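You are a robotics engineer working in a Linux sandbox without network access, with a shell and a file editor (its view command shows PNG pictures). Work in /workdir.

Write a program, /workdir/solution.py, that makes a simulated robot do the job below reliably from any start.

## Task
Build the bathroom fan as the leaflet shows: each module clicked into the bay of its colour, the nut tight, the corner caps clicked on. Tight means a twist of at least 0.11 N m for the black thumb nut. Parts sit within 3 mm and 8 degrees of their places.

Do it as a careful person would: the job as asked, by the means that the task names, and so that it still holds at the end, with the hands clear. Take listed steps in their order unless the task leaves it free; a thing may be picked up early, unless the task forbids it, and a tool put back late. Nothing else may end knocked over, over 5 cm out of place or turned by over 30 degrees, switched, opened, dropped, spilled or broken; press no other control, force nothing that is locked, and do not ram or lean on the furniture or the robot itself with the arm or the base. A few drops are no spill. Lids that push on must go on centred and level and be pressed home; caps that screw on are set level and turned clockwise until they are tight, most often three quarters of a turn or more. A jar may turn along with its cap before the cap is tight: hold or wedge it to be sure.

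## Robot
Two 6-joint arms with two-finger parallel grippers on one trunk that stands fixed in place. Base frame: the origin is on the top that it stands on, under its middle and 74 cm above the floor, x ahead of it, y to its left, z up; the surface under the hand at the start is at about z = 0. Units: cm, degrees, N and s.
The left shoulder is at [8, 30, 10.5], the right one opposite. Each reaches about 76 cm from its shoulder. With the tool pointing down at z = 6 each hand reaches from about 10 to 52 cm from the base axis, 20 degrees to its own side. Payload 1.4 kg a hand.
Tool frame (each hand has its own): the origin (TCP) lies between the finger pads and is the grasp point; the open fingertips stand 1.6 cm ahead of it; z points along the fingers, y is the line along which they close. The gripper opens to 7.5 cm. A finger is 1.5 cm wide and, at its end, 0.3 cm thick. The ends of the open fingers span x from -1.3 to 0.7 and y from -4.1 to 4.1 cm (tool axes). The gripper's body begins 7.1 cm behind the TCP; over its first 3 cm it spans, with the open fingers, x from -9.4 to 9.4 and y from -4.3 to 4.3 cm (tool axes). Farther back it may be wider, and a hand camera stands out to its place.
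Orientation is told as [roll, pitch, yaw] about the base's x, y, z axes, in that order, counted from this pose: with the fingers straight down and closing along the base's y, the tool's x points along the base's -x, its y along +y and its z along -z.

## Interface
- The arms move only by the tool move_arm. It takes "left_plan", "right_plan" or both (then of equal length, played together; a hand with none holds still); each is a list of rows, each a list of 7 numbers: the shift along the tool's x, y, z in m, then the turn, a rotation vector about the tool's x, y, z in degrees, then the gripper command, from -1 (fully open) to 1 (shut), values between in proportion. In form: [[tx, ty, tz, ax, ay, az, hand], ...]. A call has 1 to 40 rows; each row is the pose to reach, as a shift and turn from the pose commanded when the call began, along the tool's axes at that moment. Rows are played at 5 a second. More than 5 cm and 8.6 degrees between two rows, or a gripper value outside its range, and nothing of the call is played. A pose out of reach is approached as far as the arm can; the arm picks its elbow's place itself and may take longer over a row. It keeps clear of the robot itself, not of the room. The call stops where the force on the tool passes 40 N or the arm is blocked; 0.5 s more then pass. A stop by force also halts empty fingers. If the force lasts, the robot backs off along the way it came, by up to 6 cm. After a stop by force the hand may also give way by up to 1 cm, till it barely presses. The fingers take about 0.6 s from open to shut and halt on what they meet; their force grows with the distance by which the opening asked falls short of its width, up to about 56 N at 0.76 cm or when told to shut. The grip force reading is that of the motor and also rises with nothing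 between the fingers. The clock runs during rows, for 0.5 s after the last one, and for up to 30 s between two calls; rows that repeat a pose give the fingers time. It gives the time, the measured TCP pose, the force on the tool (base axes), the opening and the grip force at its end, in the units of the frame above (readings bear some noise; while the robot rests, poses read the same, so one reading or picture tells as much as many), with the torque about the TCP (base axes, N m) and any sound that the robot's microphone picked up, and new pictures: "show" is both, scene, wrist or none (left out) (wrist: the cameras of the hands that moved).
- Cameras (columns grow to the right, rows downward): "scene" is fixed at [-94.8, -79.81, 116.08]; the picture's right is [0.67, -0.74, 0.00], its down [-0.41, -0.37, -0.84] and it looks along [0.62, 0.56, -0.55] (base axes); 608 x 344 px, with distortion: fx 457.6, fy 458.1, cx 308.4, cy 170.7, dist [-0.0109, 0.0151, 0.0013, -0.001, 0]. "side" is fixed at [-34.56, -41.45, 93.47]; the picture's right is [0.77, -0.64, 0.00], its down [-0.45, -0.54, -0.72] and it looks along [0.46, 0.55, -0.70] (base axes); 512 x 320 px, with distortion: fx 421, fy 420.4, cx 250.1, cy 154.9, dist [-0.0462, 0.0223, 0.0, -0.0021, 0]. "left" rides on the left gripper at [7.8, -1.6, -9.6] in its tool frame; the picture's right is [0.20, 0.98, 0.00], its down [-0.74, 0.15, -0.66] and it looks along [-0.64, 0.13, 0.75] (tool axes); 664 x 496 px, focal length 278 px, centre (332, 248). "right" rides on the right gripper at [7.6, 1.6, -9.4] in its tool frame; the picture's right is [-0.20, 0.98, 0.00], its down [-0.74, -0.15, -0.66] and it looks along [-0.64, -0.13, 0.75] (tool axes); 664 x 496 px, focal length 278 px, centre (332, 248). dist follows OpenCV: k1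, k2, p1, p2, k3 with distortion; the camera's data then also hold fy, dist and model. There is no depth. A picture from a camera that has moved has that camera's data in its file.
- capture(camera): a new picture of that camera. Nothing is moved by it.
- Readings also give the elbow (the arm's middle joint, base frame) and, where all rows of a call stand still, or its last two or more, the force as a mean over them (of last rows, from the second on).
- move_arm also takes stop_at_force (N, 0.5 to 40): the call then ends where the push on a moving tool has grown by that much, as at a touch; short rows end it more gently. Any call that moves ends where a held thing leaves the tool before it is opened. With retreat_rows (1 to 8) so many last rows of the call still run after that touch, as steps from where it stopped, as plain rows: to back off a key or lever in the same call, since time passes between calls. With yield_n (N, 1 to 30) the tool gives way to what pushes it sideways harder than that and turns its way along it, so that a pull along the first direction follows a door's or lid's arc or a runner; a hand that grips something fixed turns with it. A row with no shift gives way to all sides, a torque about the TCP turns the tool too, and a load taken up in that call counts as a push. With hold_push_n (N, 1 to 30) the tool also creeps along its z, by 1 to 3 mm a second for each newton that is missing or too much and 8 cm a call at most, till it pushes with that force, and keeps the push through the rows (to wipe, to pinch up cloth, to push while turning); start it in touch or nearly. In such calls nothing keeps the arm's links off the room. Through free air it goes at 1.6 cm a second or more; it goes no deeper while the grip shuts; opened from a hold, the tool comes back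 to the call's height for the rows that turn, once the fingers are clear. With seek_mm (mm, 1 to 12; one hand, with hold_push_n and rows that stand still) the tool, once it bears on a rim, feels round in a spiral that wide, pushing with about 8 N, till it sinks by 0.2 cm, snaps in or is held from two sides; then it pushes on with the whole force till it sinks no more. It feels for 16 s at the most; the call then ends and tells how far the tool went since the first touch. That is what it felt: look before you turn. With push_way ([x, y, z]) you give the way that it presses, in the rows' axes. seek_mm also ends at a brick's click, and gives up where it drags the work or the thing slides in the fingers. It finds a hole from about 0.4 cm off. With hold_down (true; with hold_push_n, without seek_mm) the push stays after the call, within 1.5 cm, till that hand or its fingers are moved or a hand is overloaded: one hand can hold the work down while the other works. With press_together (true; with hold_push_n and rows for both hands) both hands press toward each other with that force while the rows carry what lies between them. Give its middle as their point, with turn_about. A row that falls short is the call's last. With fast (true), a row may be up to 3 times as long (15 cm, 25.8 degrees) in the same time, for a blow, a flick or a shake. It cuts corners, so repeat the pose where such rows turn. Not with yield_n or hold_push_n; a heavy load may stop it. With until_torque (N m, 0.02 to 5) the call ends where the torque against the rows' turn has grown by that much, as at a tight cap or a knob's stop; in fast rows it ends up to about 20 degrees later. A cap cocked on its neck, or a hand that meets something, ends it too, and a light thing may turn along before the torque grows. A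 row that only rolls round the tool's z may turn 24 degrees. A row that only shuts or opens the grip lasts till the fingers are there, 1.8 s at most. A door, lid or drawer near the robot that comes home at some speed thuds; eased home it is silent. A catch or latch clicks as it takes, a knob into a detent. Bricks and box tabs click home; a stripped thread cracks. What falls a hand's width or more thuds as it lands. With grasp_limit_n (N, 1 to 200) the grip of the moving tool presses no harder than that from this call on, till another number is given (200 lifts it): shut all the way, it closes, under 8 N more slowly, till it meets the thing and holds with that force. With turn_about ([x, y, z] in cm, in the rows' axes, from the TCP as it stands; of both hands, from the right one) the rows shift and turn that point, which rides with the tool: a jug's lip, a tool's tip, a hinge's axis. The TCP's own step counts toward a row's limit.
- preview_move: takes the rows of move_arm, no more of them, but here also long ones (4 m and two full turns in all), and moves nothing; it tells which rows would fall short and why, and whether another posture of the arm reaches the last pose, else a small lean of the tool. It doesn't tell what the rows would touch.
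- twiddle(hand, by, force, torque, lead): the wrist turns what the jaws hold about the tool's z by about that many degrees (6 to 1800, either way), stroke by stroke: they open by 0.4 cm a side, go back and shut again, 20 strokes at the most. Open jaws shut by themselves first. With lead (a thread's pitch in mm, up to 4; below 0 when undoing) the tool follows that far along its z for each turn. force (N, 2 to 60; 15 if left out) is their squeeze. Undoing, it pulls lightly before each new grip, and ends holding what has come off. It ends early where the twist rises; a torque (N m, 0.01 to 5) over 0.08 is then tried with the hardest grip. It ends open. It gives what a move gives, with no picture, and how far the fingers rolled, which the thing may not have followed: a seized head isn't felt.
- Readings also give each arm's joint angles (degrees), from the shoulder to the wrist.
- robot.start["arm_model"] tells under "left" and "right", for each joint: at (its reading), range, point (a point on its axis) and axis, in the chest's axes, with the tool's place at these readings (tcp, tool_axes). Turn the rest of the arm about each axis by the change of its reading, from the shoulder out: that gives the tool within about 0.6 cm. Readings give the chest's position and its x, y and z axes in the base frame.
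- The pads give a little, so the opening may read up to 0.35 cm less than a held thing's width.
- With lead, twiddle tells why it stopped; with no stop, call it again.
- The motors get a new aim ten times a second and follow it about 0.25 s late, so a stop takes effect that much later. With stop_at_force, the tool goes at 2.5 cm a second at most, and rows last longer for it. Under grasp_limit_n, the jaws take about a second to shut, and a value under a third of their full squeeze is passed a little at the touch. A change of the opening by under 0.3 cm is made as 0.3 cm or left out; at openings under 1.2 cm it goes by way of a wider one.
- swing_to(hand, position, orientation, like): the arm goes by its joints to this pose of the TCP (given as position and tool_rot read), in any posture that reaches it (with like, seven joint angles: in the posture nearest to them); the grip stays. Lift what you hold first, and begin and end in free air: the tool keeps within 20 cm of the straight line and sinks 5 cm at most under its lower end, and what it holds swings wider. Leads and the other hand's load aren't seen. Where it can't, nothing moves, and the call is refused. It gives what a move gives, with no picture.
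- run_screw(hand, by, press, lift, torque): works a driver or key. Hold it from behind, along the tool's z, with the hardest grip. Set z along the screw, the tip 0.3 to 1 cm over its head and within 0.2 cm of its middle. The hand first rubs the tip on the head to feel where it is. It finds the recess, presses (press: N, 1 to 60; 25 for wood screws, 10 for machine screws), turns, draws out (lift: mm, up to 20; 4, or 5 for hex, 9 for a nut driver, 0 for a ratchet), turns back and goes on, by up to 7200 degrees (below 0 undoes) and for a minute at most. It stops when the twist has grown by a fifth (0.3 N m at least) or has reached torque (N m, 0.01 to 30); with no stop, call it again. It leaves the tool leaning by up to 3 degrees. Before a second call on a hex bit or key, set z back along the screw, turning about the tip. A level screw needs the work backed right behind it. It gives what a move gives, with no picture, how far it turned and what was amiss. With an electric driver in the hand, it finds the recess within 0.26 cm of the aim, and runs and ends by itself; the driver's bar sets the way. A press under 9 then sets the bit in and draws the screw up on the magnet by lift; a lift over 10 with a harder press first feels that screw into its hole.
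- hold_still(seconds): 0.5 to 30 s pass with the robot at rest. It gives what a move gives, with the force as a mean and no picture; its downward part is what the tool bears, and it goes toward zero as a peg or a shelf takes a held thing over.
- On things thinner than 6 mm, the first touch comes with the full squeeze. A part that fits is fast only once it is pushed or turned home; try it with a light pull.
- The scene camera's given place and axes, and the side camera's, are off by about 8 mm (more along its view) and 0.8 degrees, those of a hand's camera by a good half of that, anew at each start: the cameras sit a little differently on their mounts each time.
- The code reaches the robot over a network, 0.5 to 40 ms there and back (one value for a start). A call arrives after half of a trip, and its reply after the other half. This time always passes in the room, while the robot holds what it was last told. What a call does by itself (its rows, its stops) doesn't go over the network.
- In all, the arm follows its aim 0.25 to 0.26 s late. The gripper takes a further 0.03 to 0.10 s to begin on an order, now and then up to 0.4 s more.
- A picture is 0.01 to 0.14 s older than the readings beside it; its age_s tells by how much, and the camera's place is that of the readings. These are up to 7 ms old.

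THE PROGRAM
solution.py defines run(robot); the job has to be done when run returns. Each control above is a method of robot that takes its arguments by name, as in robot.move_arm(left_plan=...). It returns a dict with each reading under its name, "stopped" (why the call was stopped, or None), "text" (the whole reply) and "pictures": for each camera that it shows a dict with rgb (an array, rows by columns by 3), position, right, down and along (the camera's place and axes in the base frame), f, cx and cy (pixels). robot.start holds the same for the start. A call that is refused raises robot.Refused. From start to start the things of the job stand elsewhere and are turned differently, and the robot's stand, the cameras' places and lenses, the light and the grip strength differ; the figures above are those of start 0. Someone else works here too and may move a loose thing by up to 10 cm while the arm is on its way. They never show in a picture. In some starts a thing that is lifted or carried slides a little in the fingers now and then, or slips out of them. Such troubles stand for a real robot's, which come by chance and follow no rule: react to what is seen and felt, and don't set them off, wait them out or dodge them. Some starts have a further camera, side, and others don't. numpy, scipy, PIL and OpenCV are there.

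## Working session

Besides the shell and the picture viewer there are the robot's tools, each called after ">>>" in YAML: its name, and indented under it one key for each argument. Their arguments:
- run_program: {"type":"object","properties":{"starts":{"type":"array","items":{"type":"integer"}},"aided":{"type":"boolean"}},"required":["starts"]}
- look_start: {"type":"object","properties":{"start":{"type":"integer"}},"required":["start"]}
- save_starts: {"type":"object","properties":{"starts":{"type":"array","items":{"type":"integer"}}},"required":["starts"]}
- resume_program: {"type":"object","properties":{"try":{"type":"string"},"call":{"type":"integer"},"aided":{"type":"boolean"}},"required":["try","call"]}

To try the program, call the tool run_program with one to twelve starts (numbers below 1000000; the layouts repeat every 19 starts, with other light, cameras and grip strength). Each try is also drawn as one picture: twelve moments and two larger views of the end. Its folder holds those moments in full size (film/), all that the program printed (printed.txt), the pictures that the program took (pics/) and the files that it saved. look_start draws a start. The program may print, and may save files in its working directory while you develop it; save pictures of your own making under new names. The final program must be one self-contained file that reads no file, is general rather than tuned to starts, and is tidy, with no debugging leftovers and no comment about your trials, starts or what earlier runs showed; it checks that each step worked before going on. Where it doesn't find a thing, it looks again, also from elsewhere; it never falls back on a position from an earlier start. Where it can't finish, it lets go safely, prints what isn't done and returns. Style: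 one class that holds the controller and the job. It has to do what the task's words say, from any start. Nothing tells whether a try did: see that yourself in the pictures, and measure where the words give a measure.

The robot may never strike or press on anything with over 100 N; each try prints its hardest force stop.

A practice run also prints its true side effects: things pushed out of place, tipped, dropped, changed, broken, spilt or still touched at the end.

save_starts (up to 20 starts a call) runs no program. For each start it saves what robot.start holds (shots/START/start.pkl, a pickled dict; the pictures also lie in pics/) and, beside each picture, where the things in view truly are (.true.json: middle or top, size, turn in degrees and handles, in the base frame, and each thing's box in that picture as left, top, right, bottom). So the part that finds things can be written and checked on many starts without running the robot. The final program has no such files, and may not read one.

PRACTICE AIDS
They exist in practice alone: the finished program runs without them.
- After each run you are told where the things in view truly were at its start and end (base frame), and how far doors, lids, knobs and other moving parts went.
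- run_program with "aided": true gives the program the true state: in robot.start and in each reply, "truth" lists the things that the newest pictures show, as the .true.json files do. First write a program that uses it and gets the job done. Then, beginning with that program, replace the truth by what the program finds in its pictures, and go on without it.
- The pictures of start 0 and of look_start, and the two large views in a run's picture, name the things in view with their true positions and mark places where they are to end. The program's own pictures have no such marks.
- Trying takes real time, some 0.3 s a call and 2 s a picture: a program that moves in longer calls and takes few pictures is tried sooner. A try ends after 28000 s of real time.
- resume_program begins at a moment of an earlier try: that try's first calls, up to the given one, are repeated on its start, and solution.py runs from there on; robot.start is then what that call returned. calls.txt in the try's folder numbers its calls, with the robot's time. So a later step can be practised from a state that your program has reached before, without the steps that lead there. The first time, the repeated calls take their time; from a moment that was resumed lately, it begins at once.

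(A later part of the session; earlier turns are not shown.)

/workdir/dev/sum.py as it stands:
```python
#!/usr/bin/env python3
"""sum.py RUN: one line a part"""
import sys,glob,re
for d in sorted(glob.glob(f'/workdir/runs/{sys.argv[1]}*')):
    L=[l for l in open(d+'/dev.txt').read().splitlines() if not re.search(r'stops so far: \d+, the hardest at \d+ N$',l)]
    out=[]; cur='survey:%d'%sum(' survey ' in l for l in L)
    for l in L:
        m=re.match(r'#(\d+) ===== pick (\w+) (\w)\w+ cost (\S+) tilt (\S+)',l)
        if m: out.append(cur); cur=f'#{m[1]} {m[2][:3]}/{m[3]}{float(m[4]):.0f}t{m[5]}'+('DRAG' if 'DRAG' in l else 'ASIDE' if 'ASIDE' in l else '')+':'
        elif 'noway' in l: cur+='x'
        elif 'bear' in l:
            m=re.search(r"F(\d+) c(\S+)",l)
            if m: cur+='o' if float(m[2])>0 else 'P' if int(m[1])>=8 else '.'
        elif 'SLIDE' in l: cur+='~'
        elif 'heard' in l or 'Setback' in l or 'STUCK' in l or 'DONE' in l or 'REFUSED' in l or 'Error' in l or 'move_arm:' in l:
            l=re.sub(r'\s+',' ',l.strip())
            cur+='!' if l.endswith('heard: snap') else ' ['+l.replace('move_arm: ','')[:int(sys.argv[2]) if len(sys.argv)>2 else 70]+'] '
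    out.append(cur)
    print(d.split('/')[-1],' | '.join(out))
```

```bash
cd /workdir; sed -n 1,300p src/f_job.py
```

```text
    # ------------------------------------------------------------------ choosing grasps

    @staticmethod
    def grasps(kind):
        """The tool's poses in a part's own frame from which it can be gripped, their tilts and its widths."""
        shape = KINDS[kind]
        yaw, tilt = grid(np.arange(0, 360, 15 if shape.radius else 90), np.arange(-30, 41, 5))
        height = shape.nip + 0.55 * np.cos(np.radians(tilt)) + 0.65 * np.abs(np.sin(np.radians(tilt)))
        poses = shift(z=height) @ turn("z", yaw) @ turn("y", -tilt) @ FINGERS_DOWN @ shift(z=-1.0)
        return poses, tilt, 2 * shape.radius + 2 * np.abs(poses[:, :2, 1]) @ shape.half

    def awkwardness(self, arm, poses, width, heights, part):
        """What it costs to work at these poses and so far above them; infinite where it can't be done."""
        postures = self.posture_for(arm, poses)
        leeway = np.min([self.leeway(arm, self.posture_for(arm, shift(z=z) @ poses)) for z in (0, *heights)], 0)
        cost = np.full(len(poses), np.inf)
        for opening in np.unique(width):
            ok = (leeway > 2.5) & (width == opening)
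            if ok.any():
                room = self.clearance(arm, postures[ok], opening, [part])
                own = np.minimum(room.own, self.elbow_room(arm, self.posture_for(arm, shift(z=max(heights)) @ poses[ok]), opening))
                cost[ok] = (np.maximum(9 - leeway[ok], 0) * 0.6 + np.abs(postures[ok, 5]) / 90
                            + np.maximum(0.5 - room.fingers, 0) * 12 + np.maximum(1.5 - room.body, 0) * 5
                            + np.maximum(1.3 - own, 0) * 10 + np.clip(2 - room.wary, 0, 12) * 0.7
                            + np.maximum(np.array([[0.4], [0.7]]) - [room.body, own], 0).sum(0) * 20
                            + np.where(np.min([room.fingers, room.body, own], 0) < -0.2, np.inf, 0))
        return cost

    def holds(self, arm, part):
        """The ways in which an arm can pick a part up, the best first."""
        grasps, tilts, widths = self.grasps(part.kind)
        poses = part.pose @ grasps
        costs = self.awkwardness(arm, poses, widths + 1.4, [1.5], part) + np.abs(tilts) / 6 + 0.5 * (widths - widths.min())
        sight_lines = part.pose[:3, 3] + ((poses @ arm.mount)[:, None, :3, 3] - part.pose[:3, 3]) * np.linspace(0.1, 0.9, 9)[:, None]
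        costs += 3 * (self.block_distance(self.obstacles([part]), sight_lines).min(1) < 0)
        if part.kind == "motor":
            costs += 2 * grasps[:, 0, 1] ** 2
        for pose in part.tried:
            costs += 3 * ((poses[:, :3, :3] * pose[:3, :3]).sum((1, 2)) > 2.9)
        return [Record(arm=arm, grasp=grasps[k], width=widths[k], opening=widths[k] + 1.6, goal=None, step=None, cost=costs[k])
                for k in np.argsort(costs) if np.isfinite(costs[k])]

    def carries(self, holds, part):
        """The ways in which these holds of one arm let it put a part in, the best first."""
        shape, ways = KINDS[part.kind], []
        grasps, widths = np.array([hold.grasp for hold in holds]), np.array([hold.width for hold in holds])
        for seat in self.housing.pose @ part.seat @ turn("z", np.arange(shape.folds) * 360 / shape.folds) if holds else []:
            costs = self.awkwardness(holds[0].arm, seat @ grasps, widths + 0.8, [shape.entry - shape.seat + 0.6], part)
            ways += [Record(**dict(vars(hold), goal=seat, cost=hold.cost + cost)) for hold, cost in zip(holds, costs) if np.isfinite(cost)]
        return sorted(ways, key=lambda way: way.cost)

    @staticmethod
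    def on_tip(poses):
        """The tool turned as in these poses, with the lowest corner of the shut fingers at the origin."""
        turned = shift(*np.moveaxis(-poses[..., :3, 3], -1, 0)) @ poses
        return turned @ shift(np.clip(8 * poses[..., 2, 0], -0.5, 0.5), 0, -1.55)

    def way_out(self, part):
        """The shift along the table that takes a cramped part to where it is gripped best; None if there is none."""
        steps = arc([0, 0, 0], 1.0, 24)[:, None, :3] * np.arange(0, 10.1, 0.5)[:, None]
        outline = carried(part.pose, block_corners(BLOCKS[part.kind][0]))[::2] + [0, 0, 0.1]
        room = self.block_distance(self.obstacles([part]), steps[..., None, :] + outline).min(2)
        free = np.cumprod((room > min(0.8, room[0, 0] - 0.1)) & (self.on_chart(self.margins[0], steps + part.pose[:3, 3]) > -3), 1) > 0
        best, place = Record(cost=np.inf, step=None), part.pose
        for step in steps[:, 8::4][free[:, 8::4]]:
            part.pose = shift(*step) @ place
            cost = min((way.cost for way in self.holds(self.fitters(part)[0], part)), default=np.inf) + np.linalg.norm(step) / 4
            best = min(best, Record(cost=cost, step=step), key=lambda option: option.cost)
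        part.pose = place
        return best.step

    def drags(self, part):
        """The ways in which the shut fingers, pressed on a low part's top, can draw it out of a cramped place."""
        step, ways = self.way_out(part) if KINDS[part.kind].top < 3 else None, []
        if step is None:
            return ways
        yaw, tilt, lean = grid(np.arange(0, 360, 10), np.arange(-40, 51, 5), span(30, 5))
        poses = (shift(*part.pose[:3, 3] - 0.3 * step / np.linalg.norm(step) + [0, 0, KINDS[part.kind].top])
                 @ self.on_tip(turn("z", yaw) @ turn("x", lean) @ turn("y", -tilt) @ FINGERS_DOWN))
        for arm in self.arms:
            costs = np.hypot(tilt, lean) / 12
            for share in (0, 0.25, 0.5, 1):
                ok = np.isfinite(costs)
                costs[ok] += self.awkwardness(arm, shift(*share * step) @ poses[ok], np.zeros(ok.sum()), [1.5], part) / (1 + 3 * share)
            ways += [Record(arm=arm, grasp=np.linalg.solve(part.pose, poses[k]), opening=0, step=step, cost=costs[k])
                     for k in np.argsort(costs)[:20] if np.isfinite(costs[k])]
        return ways

    def fitters(self, part):
        """The arms that reach a part's seat, the handier one first."""
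        seat = (self.housing.pose @ part.seat)[:3, 3]
        return [arm for k, arm in enumerate(self.arms_near(seat)) if k == 0 or np.linalg.norm(seat[:2] - arm.base[:2, 3]) < 54]

    def ways(self, part):
        """The ways to put a part in, to put it aside to a better place or to drag it there, the best first."""
        def in_order(ways):
            return sorted(ways, key=lambda way: way.cost + 3 * (way.arm is not self.worker))

        ways = []
        for arm in self.arms:
            holds = self.holds(arm, part)
            if any(arm is fitter for fitter in self.fitters(part)):
                ways += self.carries(holds, part)[:8]
            ways += [Record(**dict(vars(hold), cost=hold.cost + 10 + 10 * part.moves)) for hold in holds[:5]]
        yield from in_order(way for way in ways if way.cost < 22)
        yield from in_order(self.drags(part))
        yield from in_order(way for way in ways if way.cost >= 22)

    def above(self, arm, pose, height):
        """The pose raised by so much, and tilted forward if the arm can't get there otherwise."""
        raised = shift(z=height) @ pose
        sideways = turn("z", self.bearing(arm, pose[:3, 3]))[:3, 1]
        for tilt in range(0, 60, 2):
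            result = twisted(raised, np.r_[0, 0, 0, -tilt * sideways])
            if self.leeway(arm, self.posture_for(arm, result)) > 2.5:
                return result
        raise self.Setback("a pose is out of reach")

    # ------------------------------------------------------------------ picking up

    def sight_load(self, view, doubt):
        """Fits the held part's shape; "doubt" tells along and about the tool's axes how far it may have moved."""
        axes = np.kron(np.eye(2), view.tool[:3, :3]) * doubt
        return self.match(view, view.load.part, view.tool @ view.load.pose, axes @ axes.T) or Record(quality=0, count=0)

    def read_lettering(self, view):
        """Edge samples on the held part's lettering, which tell it from any background."""
        shape, pose = KINDS[view.load.part.kind], view.tool @ view.load.pose
        points = np.stack(grid(*[span(max(half - 0.2, 0), 0.06) for half in shape.half], [shape.top]), 1)
        points = points[self.unhidden(view.camera[:3, 3], carried(pose, points), self.screens(view, view.load.part), 0.2)]
        if len(points) < 2:
            return view.load.lettering
        shade = self.sample(view.image, self.pixels(view, carried(pose, points + 0.04 * np.r_[np.eye(2, 3), -np.eye(2, 3)][:, None]))).sum(2)
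        angle = np.arctan2(shade[0] - shade[2], shade[3] - shade[1])
        edges = np.c_[points, np.cos(angle), np.sin(angle), 0 * angle, 1 + 0 * angle]
        offsets, contrast = self.edge_offsets(view, *self.projected(view, edges, pose), edges[:, 6], 1.5)
        edges = edges[(np.abs(offsets) < 0.3) & (contrast > max(0.5 * contrast.max(), 25))]
        return edges[::1 + len(edges) // 50]

    def follow_part(self, arm, reply, part, slack):
        """Measures the part anew in a reply's picture, and tells whether it is seen there."""
        fit = self.sight_part(self.view_of(arm, reply), part, slack)
        if fit:
            self.place_part(part, fit)
        return fit is not None

    def approach(self, part, way):
        """Brings the hand over a part and measures the part from there; gives False if the arm can't get there."""
        arm, place, pose = way.arm, part.pose, part.pose @ way.grasp
        self.engage(arm)
        self.reset_opening(arm, way.opening)
        hover = self.above(arm, pose, self.headroom(part))
        reply = self.travel(arm, self.posture_for(arm, hover), then=[self.posture_for(arm, pose)], look=True)
        if reply is None:
            return False
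        if not any(self.follow_part(arm, reply, part, slack + self.vagueness(arm)) for slack in (0.4, 1.2)):
            self.lose(part, part.pose)
            part.tried.append(pose)
            raise self.Setback(f"the {part.kind} part isn't where it was")
        if np.linalg.norm((part.pose - place)[:2, 3]) > 1.5:
            raise self.Setback(f"the {part.kind} part has moved")
        part.tried.append(pose)
        self.glide(arm, self.above(arm, part.pose @ way.grasp, 2.5))
        return True

    def pick(self, part, way):
        """Picks up the part that the hand hovers over."""
        arm = way.arm
        self.glide(arm, shift(z=1.2) @ part.pose @ way.grasp)
        for _ in range(3):
            self.follow_part(arm, self.glide(arm, part.pose @ way.grasp, rocks=8, look=True), part, 0.3)
            miss = np.linalg.solve(part.pose @ way.grasp, self.tool(arm))[:3, 3]
            if (np.abs(miss) < [0.15, 0.25, 0.15]).all():
                break
        held = np.linalg.solve(self.tool(arm), part.pose)
        held[:3, 3] -= [0, (held @ [0, 0, KINDS[part.kind].nip + 0.5, 1])[1], 0]
        self.grip(arm, Record(part=part, pose=held, width=way.width - 0.1, lettering=np.zeros((0, 7))))
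        view = self.watch_load(arm, self.glide(arm, self.above(arm, self.tool(arm), 3.0), look=True),
                               [0.06, 0.08, 0.06, 0.7, 0.7, 2.5])
        arm.load.lettering = self.read_lettering(view)

    def grip(self, arm, load):
        """Shuts the fingers on a part, and opens them again if they meet anything else."""
        self.set_opening(arm, 0)
        if abs(arm.width - load.width) > 0.3:
            self.set_opening(arm, max(arm.width, load.width) + 1.4)
            self.lose(load.part, load.part.pose)
            raise self.Setback(f"the fingers didn't get hold of the {load.part.kind} part")
        arm.load, load.part.pose = load, None

    def watch_load(self, arm, reply, doubt=(0.03, 0.01, 0.03, 0.1, 0.3, 0.4)):
        """Makes sure that the part is in the fingers, follows it if it has slid there, and gives the view."""
        load, view = arm.load, self.view_of(arm, reply)
        if abs(arm.width - load.width) > 0.35:
            raise self.Setback(f"the {load.part.kind} part isn't held as it should be")
        pitch = 3.0 if load.part.kind in ("motor", "grille") or len(load.lettering) else 0.8
        spin = 6.0 if KINDS[load.part.kind].radius else 1.0
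        near, far = self.sight_load(view, doubt), self.sight_load(view, [0.25, 0.06, 0.3, 0.8, pitch, spin])
        fit = far if far.quality > 0.7 and far.count > 1.45 * near.count else near
        if fit.quality > 0.55:
            load.pose = np.linalg.solve(view.tool, fit.pose)
        return view

    def carry(self, arm, goal, height):
        """Brings the held part to so far above a pose; gives False if the arm can't get there."""
        at_goal = goal @ np.linalg.inv(arm.load.pose)
        reply = self.travel(arm, self.posture_for(arm, self.above(arm, at_goal, height)), look=True)
        if reply is not None:
            self.watch_load(arm, reply)
        return reply is not None

    def release(self, arm):
        """Opens the fingers while they still bear lightly on the held part, and lifts the hand off it."""
        load, part = arm.load, arm.load.part
        self.push(arm, self.tool(arm), 2, rocks=0)
        part.pose, arm.load = self.housing.pose @ part.seat if part.fitted else self.tool(arm) @ load.pose, None
        self.set_opening(arm, load.width + 1.0)
        self.glide(arm, self.above(arm, self.tool(arm), self.headroom(part)))

    def free_spots(self, part, arms):
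        """Places on the table with room for a part, those that these arms reach best first."""
        points = np.dstack([CHART, 0 * self.table])[::3, ::3].reshape(-1, 3)
        size = np.hypot(*np.vstack([block_corners(block) for block in BLOCKS[part.kind]])[:, :2].T).max()
        room = np.minimum(self.on_chart(self.margins[0], points), self.block_distance(self.obstacles([part]), points)) - size
        cost = np.maximum(6 - room, 0) * 2 + sum((np.linalg.norm(points - arm.base[:3, 3], axis=1) - 29) ** 2 / 20 for arm in arms)
        return [shift(*points[k]) for k in np.argsort(cost) if room[k] > 1.5]

    def put_aside(self, arm):
        """Sets the held part down on a free spot from which it is easily fetched."""
        load = arm.load
        spots = self.free_spots(load.part, [arm, self.fitters(load.part)[0]])[:80:2]
        poses = (np.reshape(spots, (-1, 1, 4, 4)) @ turn("z", np.arange(0, 360, 20))).reshape(-1, 4, 4)
        costs = self.awkwardness(arm, poses @ np.linalg.inv(load.pose), np.full(len(poses), load.width + 1), [2.5], load.part)
        for k in np.argsort(costs + np.arange(len(poses)) / 100)[:30:3]:
            if np.isfinite(costs[k]) and self.carry(arm, poses[k], 2.5):
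                self.glide(arm, shift(z=0.4) @ poses[k] @ np.linalg.inv(load.pose))
                self.bear(arm, poses[k], -0.1, 4)
                self.release(arm)
                load.part.moves += 1
                return
        raise self.Stuck(f"there is no room to set the {load.part.kind} part down")

    def drag(self, part, way):
        """Draws the part that the hand hovers over along the table."""
        arm = way.arm
        self.follow_part(arm, self.glide(arm, shift(z=1.2) @ part.pose @ way.grasp, rocks=8, look=True), part, 0.3)
        touch = part.pose @ way.grasp
        self.glide(arm, shift(z=0.4) @ touch, rocks=6)
        self.push(arm, touch, 4)
        touch[2, 3] = self.tool(arm)[2, 3]
        for share in np.linspace(0, 1, 7)[1:]:
            self.push(arm, shift(*share * way.step) @ touch, 4, rocks=0)
        self.glide(arm, self.above(arm, self.tool(arm), 4.0))
        self.lose(part, shift(*way.step) @ part.pose)

    def fetch(self, part):
        """Picks a part up so that it can be put in, and gives the way; None if something else had to be done first."""
        for way in self.ways(part):
            if not way.arm.known:
                return self.learn_arm(way.arm)
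            if self.approach(part, way):
                if way.step is not None:
                    return self.drag(part, way)
                self.pick(part, way)
                return self.put_aside(way.arm) if way.goal is None else way
        raise self.Stuck(f"no arm can get the {part.kind} part to its place")

    @staticmethod
    def headroom(part):
        """How far the fingers have to rise from a part to be clear of it."""
        return max(4.0, max(block[-1] for block in BLOCKS[part.kind]) - KINDS[part.kind].nip + 0.6)

    # ------------------------------------------------------------------ putting in

    def push(self, arm, pose, force, rocks=6, circle=0.0, swivel=0.0, stride=0.35):
        """Bears straight down with about that force on what stops the tool at that pose.

        Meanwhile the tool rocks for so many rows, goes round in widening circles and swivels.
        """
        posture = self.posture_for(arm, pose)
        if self.leeway(arm, posture) < -3:
            raise self.Setback("a pose is out of reach")
        point = (pose @ arm.load.pose)[:3, 3] if arm.load else pose[:3, 3] + 1.5 * pose[:3, 2]
        jacobian = self.jacobian(arm, posture, point)
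        forces = force + min(force, FRICTION) * (STIFFNESS > 20)
        goal = posture + arm.trim - np.degrees(np.degrees(jacobian[2]) / 100 * forces / STIFFNESS)
        quiver, inverse = 0.6 * self.quiver(arm, posture, point), np.linalg.pinv(jacobian, rcond=1e-4)
        rows = [row + quiver * (-1) ** k * bool(rocks) for k, row in enumerate(self.in_rows(arm, [arm.command, goal], stride))]
        for k in range(rocks):
            radius, angle = circle * min(1, 0.3 + 1.2 * k / rocks), 2 * np.pi * k / 11
            twist = [radius * np.cos(angle), radius * np.sin(angle), 0, 0, 0, swivel * np.sin(k)]
            rows.append(goal + (quiver * (-1) ** k + inverse @ twist) * min(1, (rocks - k) / 6))
        return self.play(arm, self.within_limits(arm, np.array(rows + [goal])))

    def bear(self, arm, goal, height, force, **motion):
        """Pushes the held part down on what stops it so high over its goal, and tells how high it is then."""
        if self.push(arm, goal @ shift(z=height) @ np.linalg.inv(arm.load.pose), force, **motion)["halted"]:
            raise self.Setback("the hand was stopped")
        return np.linalg.solve(goal, self.tool(arm) @ arm.load.pose)[2, 3]
```

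```bash
cd /workdir; sed -n 300,540p src/f_job.py; cat src/g_run.py
```

```text
    def misfit(self, arm, trouble):
        """A setback after which the arm has to view the housing anew."""
        arm.known, arm.sights = False, 0
        return self.Setback(trouble)

    def aim(self, view, seat):
        """A seat's pose as this view shows it."""
        mark = self.mark()
        fit = self.match(view, mark, mark.pose, self.doubt_about_mark(view) + np.diag([0.1, 0.1, 0.03, 0.2, 0.2, 0.6]) ** 2)
        if fit and fit.share > 0.2 and fit.quality < 0.3:
            raise self.misfit(view.arm, "the housing isn't where it was")
        return (fit.pose if fit and fit.quality > 0.5 else mark.pose) @ np.linalg.solve(mark.seat, seat)

    def line_up(self, arm, seat, height):
        """Holds the part so high over its seat, and gives the seat's pose as it is seen from there."""
        target = self.housing.pose @ seat
        for attempt in range(5):
            lift = height + (1.0 if attempt == 0 else 0)
            reply = self.glide(arm, target @ shift(z=lift) @ np.linalg.inv(arm.load.pose), rocks=10, look=True)
            target = self.aim(self.watch_load(arm, reply), seat)
            miss = np.linalg.solve(target, self.tool(arm) @ arm.load.pose)
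            if attempt and np.hypot(*miss[:2, 3]) < 0.09:
                break
        return target

    def feel_rim(self, arm, target, rim):
        """Touches the rim beside an opening, and so learns what a picture can't tell: how far off the part hangs."""
        load, beside = arm.load, target @ shift(0.5, 0.5)
        self.glide(arm, beside @ shift(z=rim + 0.5) @ np.linalg.inv(load.pose), rocks=6)
        error = rim - 0.05 - self.bear(arm, beside, rim - 0.35, 2)
        ray = load.pose[:3, 3] - arm.mount[:3, 3]
        load.pose = shift(*ray * np.clip(error, -0.5, 0.5) / (ray @ load.pose[:3, 2])) @ load.pose
        self.glide(arm, shift(z=0.8) @ self.tool(arm))

    def work_in(self, arm, target):
        """Lowers the held part on its opening and stirs it till it sinks in; tells how high it is left."""
        shape = KINDS[arm.load.part.kind]
        rim = shape.entry - shape.seat
        height = self.bear(arm, target, rim - 0.35, 2)
        if height > rim + 1:
            raise self.misfit(arm, f"the {arm.load.part.kind} part meets something above its opening")
        for share in (0.5, 1.0):
            if height > rim - min(0.55, 0.6 * rim):
                height = self.bear(arm, target, rim - 0.2, 3.5, rocks=34, circle=share * shape.stir, swivel=(0.5 + share) * shape.swivel)
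        last = rim - 0.3
        while last > height > 0.1:
            last, height = height - 0.1, self.bear(arm, target, max(height - 0.7, 0), 3.5, rocks=8, swivel=shape.swivel / 3)
        return height

    def press_top(self, arm, part):
        """Presses along the middle of a part with the lowest edge of the shut fingers till it clicks."""
        shape, left = KINDS[part.kind], part.left
        self.set_opening(arm, 0)
        for offset in np.outer([0, 0.3, -0.3], shape.half * (np.array(shape.half) == max(shape.half))):
            on_top = shift(*(left.place @ [*offset, shape.top + 0.1, 1])[:3]) @ self.on_tip(left.grasp)
            self.glide(arm, shift(z=1.0) @ on_top)
            self.glide(arm, shift(z=0.4) @ on_top, rocks=10)
            for force in (4, 12, 19, 25, 30):
                if not self.clicked:
                    self.push(arm, on_top, force)
            if self.clicked:
                break
        self.glide(arm, self.above(arm, on_top, 3.0))

    def take_back(self, arm, part):
        """Grips a part again that was let go of at its seat."""
        self.set_opening(arm, part.left.load.width + 1.2)
        self.glide(arm, part.left.grasp, rocks=8)
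        part.fitted = False
        self.grip(arm, part.left.load)

    def put_in(self, arm, part):
        """Takes the held part to its seat, works it in, presses it home and lets go of it."""
        shape, load = KINDS[part.kind], arm.load
        rim = shape.entry - shape.seat
        if not self.carry(arm, self.housing.pose @ part.seat, rim + 3):
            raise self.Setback("no clear way leads to the housing")
        if rim < 0.8:
            self.feel_rim(arm, self.housing.pose @ part.seat, rim)
        for x, y, yaw in carried(turn("z", 45 * (len(part.tried) - 1)), NUDGES) * shape.nudge:
            target = self.line_up(arm, part.seat @ shift(x, y) @ turn("z", yaw), rim + 0.35)
            height, grasp = self.work_in(arm, target), self.tool(arm)
            if height < 0.6 * rim:
                target[:2, 3] = (target + grasp @ load.pose)[:2, 3] / 2
                for force in (9, 14, 19, 24):
                    if shape.clicks and not self.clicked:
                        self.push(arm, target @ np.linalg.inv(load.pose), force, rocks=8)
                height = height if shape.clicks else self.bear(arm, target, 0, 8)
            if self.clicked or height < min(0.4, 0.4 * rim):
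                break
        else:
            raise self.misfit(arm, f"the {part.kind} part doesn't go in")
        part.fitted, part.left = True, Record(place=target, grasp=grasp, load=load)
        self.release(arm)

    # ------------------------------------------------------------------ the nut

    def stroke(self, arm, nut):
        """The longest run of the tool's poses, clockwise, in which the arm can grip the nut and turn it."""
        poses, tilts, widths = self.grasps("nut")
        costs = self.awkwardness(arm, nut.pose @ shift(z=-0.3) @ poses, widths + 1.0, [0.6], nut)
        runs = []
        for tilt in np.unique(tilts):
            ring, fine = np.tile(poses[tilts == tilt], (2, 1, 1))[::-1], np.tile(costs[tilts == tilt] < 5, 2)[::-1]
            for first in range(len(ring) // 2):
                count = int(np.cumprod(fine[first:first + 14]).sum())
                runs.append((count - abs(tilt) / 4, ring[first:first + count]))
        return max(runs, key=lambda run: run[0] * (len(run[1]) > 2))[1]

    def tighten(self, arm, nut):
        """Turns the nut down stroke by stroke, reading the twist every 10 degrees, till that has grown by enough."""
        self.learn_arm(arm)
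        stroke, twists = self.stroke(arm, nut), self.twists
        if len(stroke) < 3:
            raise self.Stuck("the hand has no room to turn the nut")
        width, needed = 2 * KINDS["nut"].radius, (KINDS["nut"].seat - NUT_HOME) / NUT_PITCH * 36
        self.reset_opening(arm, width + 1.0)
        if not self.travel(arm, self.posture_for(arm, self.above(arm, nut.pose @ stroke[0], 2.5))):
            raise self.Setback("no clear way leads to the nut")
        while len(twists) < 1.6 * needed:
            reply = self.glide(arm, nut.pose @ stroke[0], rocks=8, look=True)
            place = self.aim(self.view_of(arm, reply), nut.seat)
            self.glide(arm, place @ stroke[0], rocks=6)
            self.set_opening(arm, 0)
            if abs(arm.width - width + 0.1) > 0.35:
                raise self.Stuck("the nut is no longer on the shaft")
            for angle in np.arange(10, 15 * len(stroke) - 14, 10):
                nut.seat[2, 3] = max(nut.seat[2, 3] - NUT_PITCH / 36, NUT_HOME)
                reply = self.push(arm, place @ turn("z", -angle) @ stroke[0], 3, rocks=0, stride=2.0)
                twists.append(reply[arm.name + "_ft_torque"][2])
                tight = len(twists) > 10 and np.mean(twists[-2:]) > np.median(twists) + NUT_TORQUE
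                if tight:
                    break
            self.push(arm, self.tool(arm), 0, rocks=0)
            self.set_opening(arm, width + 1.0)
            nut.pose = self.housing.pose @ nut.seat
            if tight:
                self.glide(arm, self.above(arm, self.tool(arm), 4.0))
                if len(twists) < 0.8 * needed:
                    raise self.Setback("the nut binds before it is down")
                return
            back = [place @ turn("z", -step) @ stroke[0] for step in np.arange(angle, 0, -10)]
            self.play(arm, self.in_rows(arm, [arm.command, *self.posture_for(arm, np.array(back))]))
        raise self.Stuck("the nut doesn't get tight")

    # ------------------------------------------------------------------ the job

    def recover(self, arm):
        """Brings a hand up into free air, and puts aside what it still holds."""
        load = arm.load
        if load and (self.clicked or load.part.fitted):
            load.part.fitted = True
            self.release(arm)
        elif load and arm.width < load.width - 0.6:
            self.lose(load.part, self.tool(arm))
            arm.load = None
        elif not load and arm.grip == 1 and arm.width > 0.5:
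            self.set_opening(arm, arm.width + 1.0)
        self.make_room(arm, [arm.width])
        if arm.load:
            load.width = arm.width
            self.put_aside(arm)
            self.lose(load.part, load.part.pose)

    def persist(self, step, *arguments):
        """Repeats a step till it tells that it has worked, and recovers from each setback on the way."""
        for attempt in range(12):
            try:
                if attempt:
                    self.recover(self.worker)
                if step(*arguments):
                    return
            except (self.Setback, self.robot.Refused) as setback:
                print("Setback:", setback)
        raise self.Stuck("there were too many setbacks")

    def get_bearings(self):
        """Charts the table, finds the housing and the parts, and learns the errors of the arm at work."""
        pictures, views = self.robot.start["pictures"], []
        fixed = [name for name in ("scene", "side") if name in pictures]
        if not self.surveys:
            views = [self.fixed_view(pictures[name]) for name in fixed]
            for view in views + [self.view_of(arm, self.robot.start) for arm in self.arms]:
                self.chart(view)
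        for arm in self.arms:
            self.tuck(arm)
        for name in fixed:
            views.append(self.fixed_view(self.robot.capture(camera=name)["pictures"][name]))
            self.chart(views[-1])
        self.find_housing(views)
        self.learn_arm(self.worker)
        self.locate(self.parts, 40)
        return True

    def fit(self, part):
        """Finds a part, fetches it and makes it fast; gives False if something else had to be done first."""
        if not part.fitted:
            self.clicked = False
            self.insist_on(part)
            way = self.fetch(part)
            if way is None:
                return False
            part.seat = upright(np.linalg.solve(self.housing.pose, way.goal))
            self.put_in(way.arm, part)
        if part.kind == "nut":
            self.tighten(self.worker, part)
        if KINDS[part.kind].clicks and not self.clicked:
            self.press_top(self.worker, part)
            if not self.clicked:
                self.take_back(self.worker, part)
                raise self.Setback(f"the {part.kind} part doesn't click")
        return True

    def set_down(self, arm):
        """Lowers what a hand holds on whatever lies under it, and lets go of it."""
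        for _ in range(40 if arm.load else 0):
            height = self.tool(arm)[2, 3]
            self.push(arm, shift(z=-0.8) @ self.tool(arm), 0, rocks=0)
            if self.tool(arm)[2, 3] > height - 0.3:
                return self.release(arm)

    def build(self):
        """Does the job as far as it can be done, leaves the hands empty and clear, and reports."""
        steps = list(self.parts)
        try:
            self.persist(self.get_bearings)
            while steps:
                self.persist(self.fit, steps[0])
                del steps[0]
        except self.Stuck as trouble:
            print("Stopped:", trouble)
        for step in (self.recover, self.set_down, self.tuck):
            try:
                step(self.worker)
            except (self.Stuck, self.Setback, self.robot.Refused) as trouble:
                print("While withdrawing:", trouble)
        print("Not done: " + ", ".join(part.kind for part in steps) if steps else "The fan is built.")

def run(robot):
    FanBuilder(robot).build()
```

```bash
cd /workdir; python3 dev/sum.py 040 260 | grep -A14 "start131" | cut -c1-300 | head -30; cat runs/040_start131/printed.txt | head -30
```

```text
040_start131 survey:30 | #42 mot/l3t10:.o.P | #64 imp/l0t0:.o...P | #88 nut/l1t0:..P | #416 blu/l3t0: [#426 heard: thud | stopped in row 6 (left hand): the held thing left the tool; the commanded pose is now the measured one]  [Setback: the arm was stopped on its way]  | #430 blu/l8t5: [Setback: the
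040_start135 survey:15 | #42 mot/l3t10:..P | #64 imp/l0t0:....P | #86 nut/l0t0:..P | #411 blu/l3t10: [Setback: the blue part isn't where it was]  | #416 blu/l2t0:...PPPPP!P | #450 bla/l0t0:...P!P | #472 ora/l2t0:...P!P | #495 gre/l1t0:..P!P | #517 gri/l1t0:.o.P | #538 cap/l5t5:.o.!P | #560 cap/l6t10
040_start136 survey:12 | #35 mot/l3t10:..P | #54 imp/l3t5:.o...P | #76 nut/l0t0:..oP | #404 blu/l0t0:..o.PPPP! | #429 bla/l3t0:..oo.P!P | #455 ora/l2t0:...PPPPP!P | #488 gre/l2t0:..oPP!P | #512 gri/l2t5:..P | #535 cap/l11t0:.o..!P | #559 cap/l4t5:.o.!P | #581 cap/l9t30:..!P | #602 cap/l6t25: [Setbac
040_start137 survey:38 | #85 mot/l3t10:.o.P | #107 imp/l0t0:....P | #128 nut/l0t0:..oo.oo.P | #466 blu/l1t0:..o.PP!P | #490 bla/l0t0:...P!P | #514 ora/l2t0:..ooP!P | #540 gre/l1t0DRAG: | #567 gre/l20t5: [#575 left hand out of reach, approached as far as the arm can: row 3 (row 3: the arm would meet 
040_start138 survey:18 | #34 mot/l2t10:..P | #54 imp/l4t25: [Setback: the impeller part isn't where it was]  | #59 imp/l2t10:...P | #81 nut/l1t0:..P | #408 blu/l1t0:..o.PP!P | #432 bla/l6t15:..P!P | #472 ora/r5t20:...PP!P | #497 gre/r2t5:...PP!P | #522 gri/r7t25:..P | #545 cap/r8t30:!.. [#563 right 
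040_start139 survey:16 | #36 mot/l3t10:.o.P | #58 imp/l2t0:....P | #81 nut/l0t0:...P | #409 blu/l1t5:..oo.PP!P | #435 bla/l0t0:...P!P | #457 ora/l4t5:...PP!P | #483 gre/l1t0:...PP!P | #508 gri/l0t0:.o.P | #529 cap/l3t0: [Setback: the cap part isn't where it was]  | #540 cap/l5t0: [Setback: the cap p
040_start140 survey:10 | #30 mot/l3t10:..P | #54 imp/l0t0:....P | #76 nut/l0t0:.~.P | #405 blu/l1t0:..oo.PP!P | #430 bla/l0t0:..o.P!P | #457 ora/l6t0:..ooP!P | #486 gre/l2t0:..oPP!P | #511 gri/l0t0:.o.P | #533 cap/l3t0:.oo.!P | #557 cap/l3t0:.o.!P | #581 cap/l4t0:...!P | #603 cap/l3t0:..!P [DONE t=1
040_start141 survey:94 | #40 mot/l2t10: [#50 heard: thud | stopped in row 8 (left hand): the held thing left the tool; the commanded pose is now the measured one]  [Setback: the arm was stopped on its way]  [STUCK] 
040_start142 survey:12 | #34 mot/r2t10:~...P | #56 imp/r7t30:....P | #77 nut/r2t22DRAG: | #95 nut/r2t5:..P | #422 blu/r2t0:...PP!P | #445 bla/r3t15:..o.P!P | #468 ora/r1t0:..PP!P | #490 gre/r2t5:..P!P | #511 gri/r0t0:.o.P | #533 cap/r3t0:...!P | #552 cap/r3t5:...!P | #571 cap/r4t0:.o..!P | #592 cap/
040_start143 survey:17 | #42 mot/l3t10:..P | #62 imp/l2t0:....P | #83 nut/l0t0:..ooP | #412 blu/l0t0:..o.PP!P | #435 bla/l0t0:...P!P | #457 ora/l1t0:...P!P | #479 gre/l2t0:..o.PP!P | #506 gri/l0t0:.o.P | #528 cap/l3t0:.o..!P | #550 cap/l6t20:...!P | #574 cap/l4t0: [Setback: the cap part has moved]  
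040_start144 survey:24 [#1 swing_to: heard: thud]  | #44 mot/l3t10:.oo.oo.oo.oo.oo.P | #88 imp/l2t10:...P | #107 nut/l1t5:..ooP | #453 blu/r2t5: [Setback: the blue part isn't where it was]  | #460 blu/l1t0:..oo.PP!P | #489 bla/l6t10:..PP!P | #511 ora/l7t0:..ooPP!P | #540 gre/l5t20:..PP!P | #562 gri/
040_start145 survey:10 | #29 mot/l5t10:.o.P | #51 imp/l0t0:....P | #72 nut/l2t0:..oo.oo.oo.P | #413 blu/l0t0:..o.PP!P | #438 bla/l3t0:...P!P | #461 ora/l1t0:...P!P | #484 gre/l1t0:..oo.PP!P | #510 gri/l0t0:..P | #530 cap/l4t0:..!P | #549 cap/l3t0:..!P | #568 cap/l4t0:.o.!P | #587 cap/l3t0:..!P [DONE
DONE t=1403
```

```bash
cd /workdir; cat dev/sum.py; cat dev/spy.py dev/aid.py dev/main.py dev/job.py dev/resume.py | cut -c1-220
```

```text
#!/usr/bin/env python3
"""sum.py RUN: one line a part"""
import sys,glob,re
for d in sorted(glob.glob(f'/workdir/runs/{sys.argv[1]}*')):
    L=[l for l in open(d+'/dev.txt').read().splitlines() if not re.search(r'stops so far: \d+, the hardest at \d+ N$',l)]
    out=[]; cur='survey:%d'%sum(' survey ' in l for l in L)
    for l in L:
        m=re.match(r'#(\d+) ===== pick (\w+) (\w)\w+ cost (\S+) tilt (\S+)',l)
        if m: out.append(cur); cur=f'#{m[1]} {m[2][:3]}/{m[3]}{float(m[4]):.0f}t{m[5]}'+('DRAG' if 'DRAG' in l else 'ASIDE' if 'ASIDE' in l else '')+':'
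        elif 'noway' in l: cur+='x'
        elif 'bear' in l:
            m=re.search(r"F(\d+) c(\S+)",l)
            if m: cur+='o' if float(m[2])>0 else 'P' if int(m[1])>=8 else '.'
        elif 'SLIDE' in l: cur+='~'
        elif 'heard' in l or 'Setback' in l or 'STUCK' in l or 'DONE' in l or 'REFUSED' in l or 'Error' in l or 'move_arm:' in l:
            l=re.sub(r'\s+',' ',l.strip())
            cur+='!' if l.endswith('heard: snap') else ' ['+l.replace('move_arm: ','')[:int(sys.argv[2]) if len(sys.argv)>2 else 70]+'] '
    out.append(cur)
    print(d.split('/')[-1],' | '.join(out))
import pickle, time, traceback
np.set_printoptions(precision=2, suppress=True, linewidth=220)
NAMES = {'fan motor': 'motor', 'grey impeller': 'impeller', 'fan grille': 'grille', 'green timer module': 'green',
         'orange terminal block': 'orange', 'black capacitor': 'black', 'blue damp sensor': 'blue',
         'black thumb nut': 'nut', 'grey corner cap': 'cap', 'fan housing': 'housing'}


class Spy:
    def __init__(self, robot):
        self.robot, self.start, self.Refused, self.n = robot, robot.start, robot.Refused, 0
        self.log = [('start', {}, self.strip(robot.start))]
        self.truth, self.clock = robot.start.get('truth'), 0
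        self.housing0 = (self.true('housing') or [None])[0]

    @staticmethod
    def strip(reply):
        out = dict(reply)
        out['pictures'] = {k: {a: b for a, b in p.items() if a != 'rgb'} for k, p in (reply.get('pictures') or {}).items()}
        return out

    def __getattr__(self, name):
        def call(**kw):
            self.n += 1
            try:
                reply = getattr(self.robot, name)(**kw)
            except self.Refused as e:
                self.log.append((name, kw, str(e)))
                print('  #%d REFUSED %s %s' % (self.n, name, str(e)[:200]))
                raise
            self.log.append((name, kw, self.strip(reply)))
            self.clock = reply.get('clock', self.clock)
            if reply.get('truth'):
                self.truth = reply['truth']
                self.housing0 = self.housing0 or (self.true('housing') or [None])[0]
            extra = [l for l in reply['text'].splitlines() if not l.startswith(('clock', 'left_', 'right_', 'chest', 'picture', 'head pan', 'stops so far', 'left joints allow', 'right joints allow'))]
            if name not in ('capture', 'preview_move') and any(l.strip() for l in extra) and self.chatty(extra):
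                print('  #%d %s: %s' % (self.n, name, ' | '.join(extra)[:400]))
            return reply
        return call

    def chatty(self, extra):
        return True

    def save(self):
        pickle.dump(self.log, open('log.pkl', 'wb'))

    def true(self, kind):
        return [t for t in self.truth or [] if NAMES.get(t['name']) == kind]
class Aided(FanBuilder):
    def view_of(self, arm, reply):
        view = super().view_of(arm, reply)
        view.n = self.robot.n
        view.truth = reply.get('truth')
        jpg = cv2.imencode('.png', view.rgb.astype(np.uint8))[1]
        self.kept = getattr(self, 'kept', []) + [Record(**{**vars(view), 'image': None, 'rgb': None, 'png': jpg, 'load': view.load and Record(**vars(view.load)), 'survey': False})]
        return view

    def take_in(self, view):
        self.kept[-1].survey = True
        print('#%d survey %s' % (view.n, view.arm.name), view.posture.round(), 'cam', view.camera[:3, 3].round(), 'miss', [p.kind for p in self.parts if p.pose is None])
        super().take_in(view)

    def match(self, view, thing, expected, doubt):
        fit = super().match(view, thing, expected, doubt)
        if fit:
            tw = twist_between(expected, fit.pose)
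            print('#%d %s q%.2f n%d off %s %s' % (view.n, thing.kind, fit.quality, fit.count, ' '.join('%.2f' % x for x in tw[:3]), ' '.join('%.1f' % x for x in tw[3:])))
        else:
            print('#%d %s q0.00 not in view' % (view.n, thing.kind))
        return fit

    def place_part(self, part, fit):
        new = part.pose is None
        super().place_part(part, fit)
        t = self.robot.true(part.kind)
        if new and t and self.robot.housing0:
            h = self.robot.housing0
            p = shift(*h['centre'][:2]) @ turn('z', h['yaw']) @ np.linalg.inv(self.housing.pose) @ part.pose
            t = min(t, key=lambda t: np.linalg.norm(p[:2, 3] - t['centre'][:2]))
            fold = 360 / KINDS[part.kind].folds
            print('   FOUND %s q%.2f err' % (part.kind, fit.quality), p[:2, 3] - t['centre'][:2], 'z %.2f' % p[2, 3], 'yaw err %.1f' % ((heading(p) - t['yaw'] + fold / 2) % fold - fold / 2) if fold > 40 else '')

    def push(self, arm, pose, force, rocks=6, **kw):
        self.last_push = super().push(arm, pose, force, rocks, **kw)
        if kw.get('stride') == 2.0:
            print('#%d twist 0' % self.robot.n, self.last_push[arm.name + '_ft_torque'][2])
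        if force >= 9:
            print('#%d   bear (press) F%d c0.0 Fz %.0f' % (self.robot.n, force, self.last_push[arm.name + '_force'][2]), twist_between(pose, self.tool(arm)))
        return self.last_push
    watch = False

    def bear(self, arm, goal, height, force, **motion):
        h = super().bear(arm, goal, height, force, **motion)
        t = self.robot.true(arm.load.part.kind)
        t = min(t, key=lambda t: np.linalg.norm(goal[:3, 3] - t['centre'])) if t else None
        here = twist_between(np.eye(4), np.linalg.solve(goal, self.tool(arm) @ arm.load.pose))
        print('#%d   bear %s h%.2f F%d c%.1f -> Fz %.0f at' % (self.robot.n, arm.load.part.kind, height, force, motion.get('circle', 0), self.last_push[arm.name + '_force'][2]), here[:3], t and ('true h %.1f' % (t['foot_
        return h

    def approach(self, part, way):
        line = '#%d ===== pick %s %s cost %.1f tilt %.0f w %.1f t=%.0f' % (self.robot.n, part.kind, way.arm.name, way.cost, 180 - slant(way.grasp), way.opening, self.robot.clock)
        line += ' %s -> %s' % (part.pose[:2, 3], 'DRAG %s' % way.step if way.step is not None else 'ASIDE' if way.goal is None else way.goal[:3, 3])
        try:
            ok = True
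            ok = super().approach(part, way)
        finally:
            print(line if ok else line.replace('===== pick', 'noway'))
        return ok

    def watch_load(self, arm, reply, *a):
        old = arm.load.pose
        view = super().watch_load(arm, reply, *a)
        tw = twist_between(old, arm.load.pose)
        if not a and (np.abs(tw[:3]).max() > 0.1 or np.abs(tw[3:]).max() > 2):
            print('#%d SLIDE %s' % (view.n, arm.load.part.kind), tw)
        return view

    def feel_rim(self, arm, target, rim):
        old = arm.load.pose
        super().feel_rim(arm, target, rim)
        print('#%d   rim correction' % self.robot.n, twist_between(old, arm.load.pose)[:3])

    def dump(self, name='state.pkl'):
        d = {k: v for k, v in vars(self).items() if k != 'robot'}
        d['surveys'] = [Record(**{**vars(s), 'table': np.uint8(s.table), 'clear': None}) for s in self.surveys]
        pickle.dump(d, open(name, 'wb'))

    def note(self, *a):
        print('#%d' % self.robot.n, *a)
def run(robot):
    import contextlib, sys
    spy = Spy(robot)
    with open('dev.txt', 'w') as f, contextlib.redirect_stdout(f):
        try:
            b = Aided(spy)
            main(b, spy)
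        except Exception:
            traceback.print_exc(file=sys.stdout)
    spy.save()
    b.dump()
    print(''.join(open('dev.txt').readlines()[-1:])[-200:])
def main(b, spy):
    b.build()
    print('DONE t=%.0f' % spy.clock if all(p.fitted for p in b.parts) else 'STUCK')
def run(robot):
    import contextlib, sys
    spy = Spy(robot)
    with open('dev.txt', 'w') as f, contextlib.redirect_stdout(f):
        try:
            b = object.__new__(Aided)
            vars(b).update(pickle.load(open(STATE, 'rb')))
            b.robot, b.kept = spy, []
            main(b, spy)
        except Exception:
            traceback.print_exc(file=sys.stdout)
    spy.save()
    print(''.join(open('dev.txt').readlines()[-1:])[-200:])
```

```bash
cd /workdir; python3 dev/sum.py 040_start131 90 | cut -c1-1200; grep -n "^#4[1-9][0-9]\|^  #4[1-9][0-9]\|Setback\|FOUND" runs/040_start131/dev.txt | grep -v "twist 0" | sed -n '12,90p' | cut -c1-170
```

```text
040_start131 survey:30 | #42 mot/l3t10:.o.P | #64 imp/l0t0:.o...P | #88 nut/l1t0:..P | #416 blu/l3t0: [#426 heard: thud | stopped in row 6 (left hand): the held thing left the tool; the command]  [Setback: the arm was stopped on its way]  | #430 blu/l8t5: [Setback: the blue part isn't where it was]  | #450 blu/l11t5: [Setback: the blue part isn't where it was]  | #460 blu/l15t5: [Setback: the blue part isn't where it was]  | #470 blu/l13t10:..PP!Pxxxx | #498 bla/l22t31DRAG: | #514 bla/l1t5:...P!P | #539 ora/l1t0:...P!P | #561 gre/l1t0: [Setback: no clear way leads to the housing] . | #584 gre/l1t0:..PP!P | #608 gri/l1t0:..P | #628 cap/l4t5:.o.!P | #648 cap/l7t0:...!P | #668 cap/l5t5:..!P | #688 cap/l4t10:..!P [DONE t=1403] 
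573:#430 blue q0.98 n46 off -0.07 -0.11 0.01 -0.1 -0.0 -11.0
574:#430 blue q0.98 n46 off -0.07 -0.11 0.01 -0.1 -0.0 -40.8
575:#430 blue q0.51 n24 off -0.18 -0.37 -0.01 -0.0 -0.0 18.7
576:#433 blue q0.00 not in view
577:#433 blue q0.00 not in view
578:#430 ===== pick blue left cost 8.4 tilt 5 w 3.4 t=773 [38.68 19.14] -> [26.6  18.83  7.4 ]
579:Setback: the blue part isn't where it was
580:#436 survey left [-11.  -4.  93.  75. -13.  21.] cam [22. 19. 28.] miss ['blue']
581:#438 survey left [-27.  14.  74.  81.  12.  39.] cam [27. 10. 25.] miss ['blue']
582:#440 survey left [-26.  -1.  93.  81.   9.  25.] cam [20. 17. 25.] miss ['blue']
583:#442 survey left [24.  3. 85. 81. -5. 73.] cam [36. 30. 30.] miss ['blue']
584:#444 survey left [87.  1. 89. 83. 23. 80.] cam [15. 59. 24.] miss ['blue']
585:#448 survey left [-20.   8.  81.  79.   0. -41.] cam [29. 28. 27.] miss ['blue']
586:#448 blue q0.68 n32 off -0.05 0.60 0.00 -0.0 -0.0 -9.8
587:#448 blue q0.74 n35 off -0.15 0.03 0.00 0.0 -0.0 -40.1
588:#448 blue q0.89 n42 off -0.40 0.38 0.01 0.0 0.0 18.5
589:#448 blue q0.87 n41 off -0.40 0.38 0.01 0.0 -0.0 -11.3
590:#448 blue q0.74 n35 off 0.20 0.26 0.01 0.0 -0.0 -40.5
591:#448 blue q0.70 n33 off -0.04 0.61 0.00 -0.0 -0.0 19.5
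592:#450 survey left [-31.  25.  82.  68.   4. -59.] cam [38. 21. 19.] miss ['blue']
593:#450 blue q0.53 n25 off 0.28 -0.19 -0.03 0.0 -0.1 -11.4
594:#450 blue q1.00 n47 off -0.02 0.14 0.04 0.1 0.0 49.1
595:#450 blue q1.00 n47 off -0.02 0.14 0.04 0.1 0.0 19.2
596:#450 blue q1.00 n47 off -0.02 0.14 0.04 0.1 0.0 -10.7
597:#450 blue q1.00 n48 off -0.00 0.14 0.03 0.2 0.1 -40.5
598:#450 blue q0.53 n25 off -0.27 0.44 -0.01 -0.0 -0.0 19.1
599:#453 blue q0.00 not in view
600:#453 blue q0.00 not in view
601:#450 ===== pick blue left cost 11.2 tilt 5 w 3.4 t=827 [38.73 19.14] -> [26.6  18.83  7.4 ]
602:Setback: the blue part isn't where it was
603:#456 survey left [-44.  13.  77.  82.  21.  39.] cam [21.  7. 24.] miss ['blue']
604:#458 survey left [-21.   9.  77.  79.   1.  66.] cam [30.  8. 30.] miss ['blue']
605:#458 blue q0.74 n17 off -2.25 0.64 -0.00 0.0 -0.0 -9.4
606:#458 blue q0.57 n13 off -2.05 2.39 0.01 0.0 0.0 -16.9
607:#458 blue q0.96 n45 off -0.33 -0.10 0.01 -0.0 -0.0 20.3
608:#458 blue q0.96 n45 off -0.32 -0.10 0.01 -0.0 0.0 -9.3
609:#458 blue q0.96 n45 off -0.32 -0.10 0.01 -0.0 0.0 -38.9
610:#458 blue q0.89 n16 off -2.47 0.65 -0.00 -0.0 -0.0 2.5
611:#460 survey left [-38.  44.  53.  79.  17.  40.] cam [32.  1. 15.] miss ['blue']
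612:#460 blue q0.43 n20 off 0.04 0.11 -0.03 -0.0 -0.0 12.6
613:#460 blue q0.87 n41 off -0.05 0.14 -0.02 -0.0 -0.0 49.4
614:#460 blue q0.96 n45 off -0.08 0.12 -0.00 -0.0 0.1 20.5
615:#460 blue q0.87 n41 off -0.05 0.14 -0.02 0.0 -0.0 -10.1
616:#460 blue q0.89 n42 off -0.05 0.14 -0.02 0.0 0.0 -39.9
617:#460 blue q0.47 n22 off -0.23 -0.11 -0.03 0.0 0.0 -34.7
618:#463 blue q0.00 not in view
619:#463 blue q0.00 not in view
620:#460 ===== pick blue left cost 14.8 tilt 5 w 3.4 t=852 [38.67 19.12] -> [26.6  18.83  7.4 ]
621:Setback: the blue part isn't where it was
622:#466 survey left [ -5. -15. 112.  60. -10.  43.] cam [23. 18. 25.] miss ['blue']
623:#468 survey left [  1.  -6.  92.  81. -16.  90.] cam [33. 17. 35.] miss ['blue']
624:#468 blue q0.50 n24 off -0.01 0.09 -0.03 -0.0 -0.0 12.4
625:#468 blue q0.94 n44 off -0.00 0.18 -0.03 -0.0 -0.1 46.9
626:#468 blue q0.96 n45 off -0.00 0.18 -0.03 -0.0 -0.1 17.3
627:#468 blue q0.96 n45 off -0.00 0.18 -0.03 -0.0 -0.1 -12.3
628:#468 blue q0.45 n21 off 0.14 -0.18 -0.01 0.0 0.0 -9.2
629:#468 blue q0.77 n36 off -0.27 -0.07 -0.01 0.0 -0.0 20.6
630:#470 survey left [ -3.   9.  98.  57.   9. 107.] cam [46. 18. 21.] miss ['blue']
631:#470 blue q0.67 n32 off -0.19 0.25 0.04 -0.0 -0.0 -10.8
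632:#470 blue q0.67 n32 off -0.30 -0.35 0.04 -0.0 -0.0 -40.3
633:#470 blue q1.00 n47 off 0.01 -0.10 0.02 0.0 0.1 19.6
634:#470 blue q1.00 n47 off 0.01 -0.10 0.02 0.0 0.1 -10.3
635:#470 blue q1.00 n47 off 0.01 -0.10 0.02 0.0 0.1 -40.2
636:#470 blue q0.60 n29 off -0.30 -0.34 0.03 0.0 -0.1 19.7
637:#473 blue q0.94 n44 off -0.12 -0.18 0.02 -0.0 -0.1 0.1
638:#470 ===== pick blue left cost 13.4 tilt 10 w 4.0 t=875 [38.76 19.15] -> [26.6  18.83  7.4 ]
639:#476 blue q0.91 n43 off 0.07 0.07 0.01 0.0 -0.0 -0.6
640:#478 blue q1.00 n27 off -0.02 0.01 0.01 -0.0 0.4 1.9
641:#478 blue q1.00 n27 off -0.01 -0.01 0.05 -0.1 -0.1 1.2
642:#481 blue q1.00 n57 off -0.00 -0.00 -0.00 0.0 0.0 -0.0
643:#481 blue q1.00 n57 off -0.01 -0.01 -0.02 0.2 0.2 -0.2
644:#483   bear blue h0.15 F2 c0.0 -> Fz 6 at [ 0.12 -0.    0.53] None
645:#484   rim correction [-0.05  0.01  0.07]
646:#485 blue q0.98 n56 off 0.00 0.00 0.00 0.0 0.0 0.0
647:#485 blue q0.98 n56 off -0.00 0.01 0.02 0.2 0.2 -0.0
648:#485 housing q0.95 n141 off -0.08 0.02 0.04 0.0 0.0 -0.1
649:#486 blue q1.00 n57 off 0.00 0.00 0.00 0.0 0.0 -0.0
650:#486 blue q1.00 n57 off 0.00 0.03 0.04 0.3 -0.2 -0.0
651:#486 housing q0.95 n135 off -0.09 0.00 0.03 -0.0 0.1 -0.1
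```

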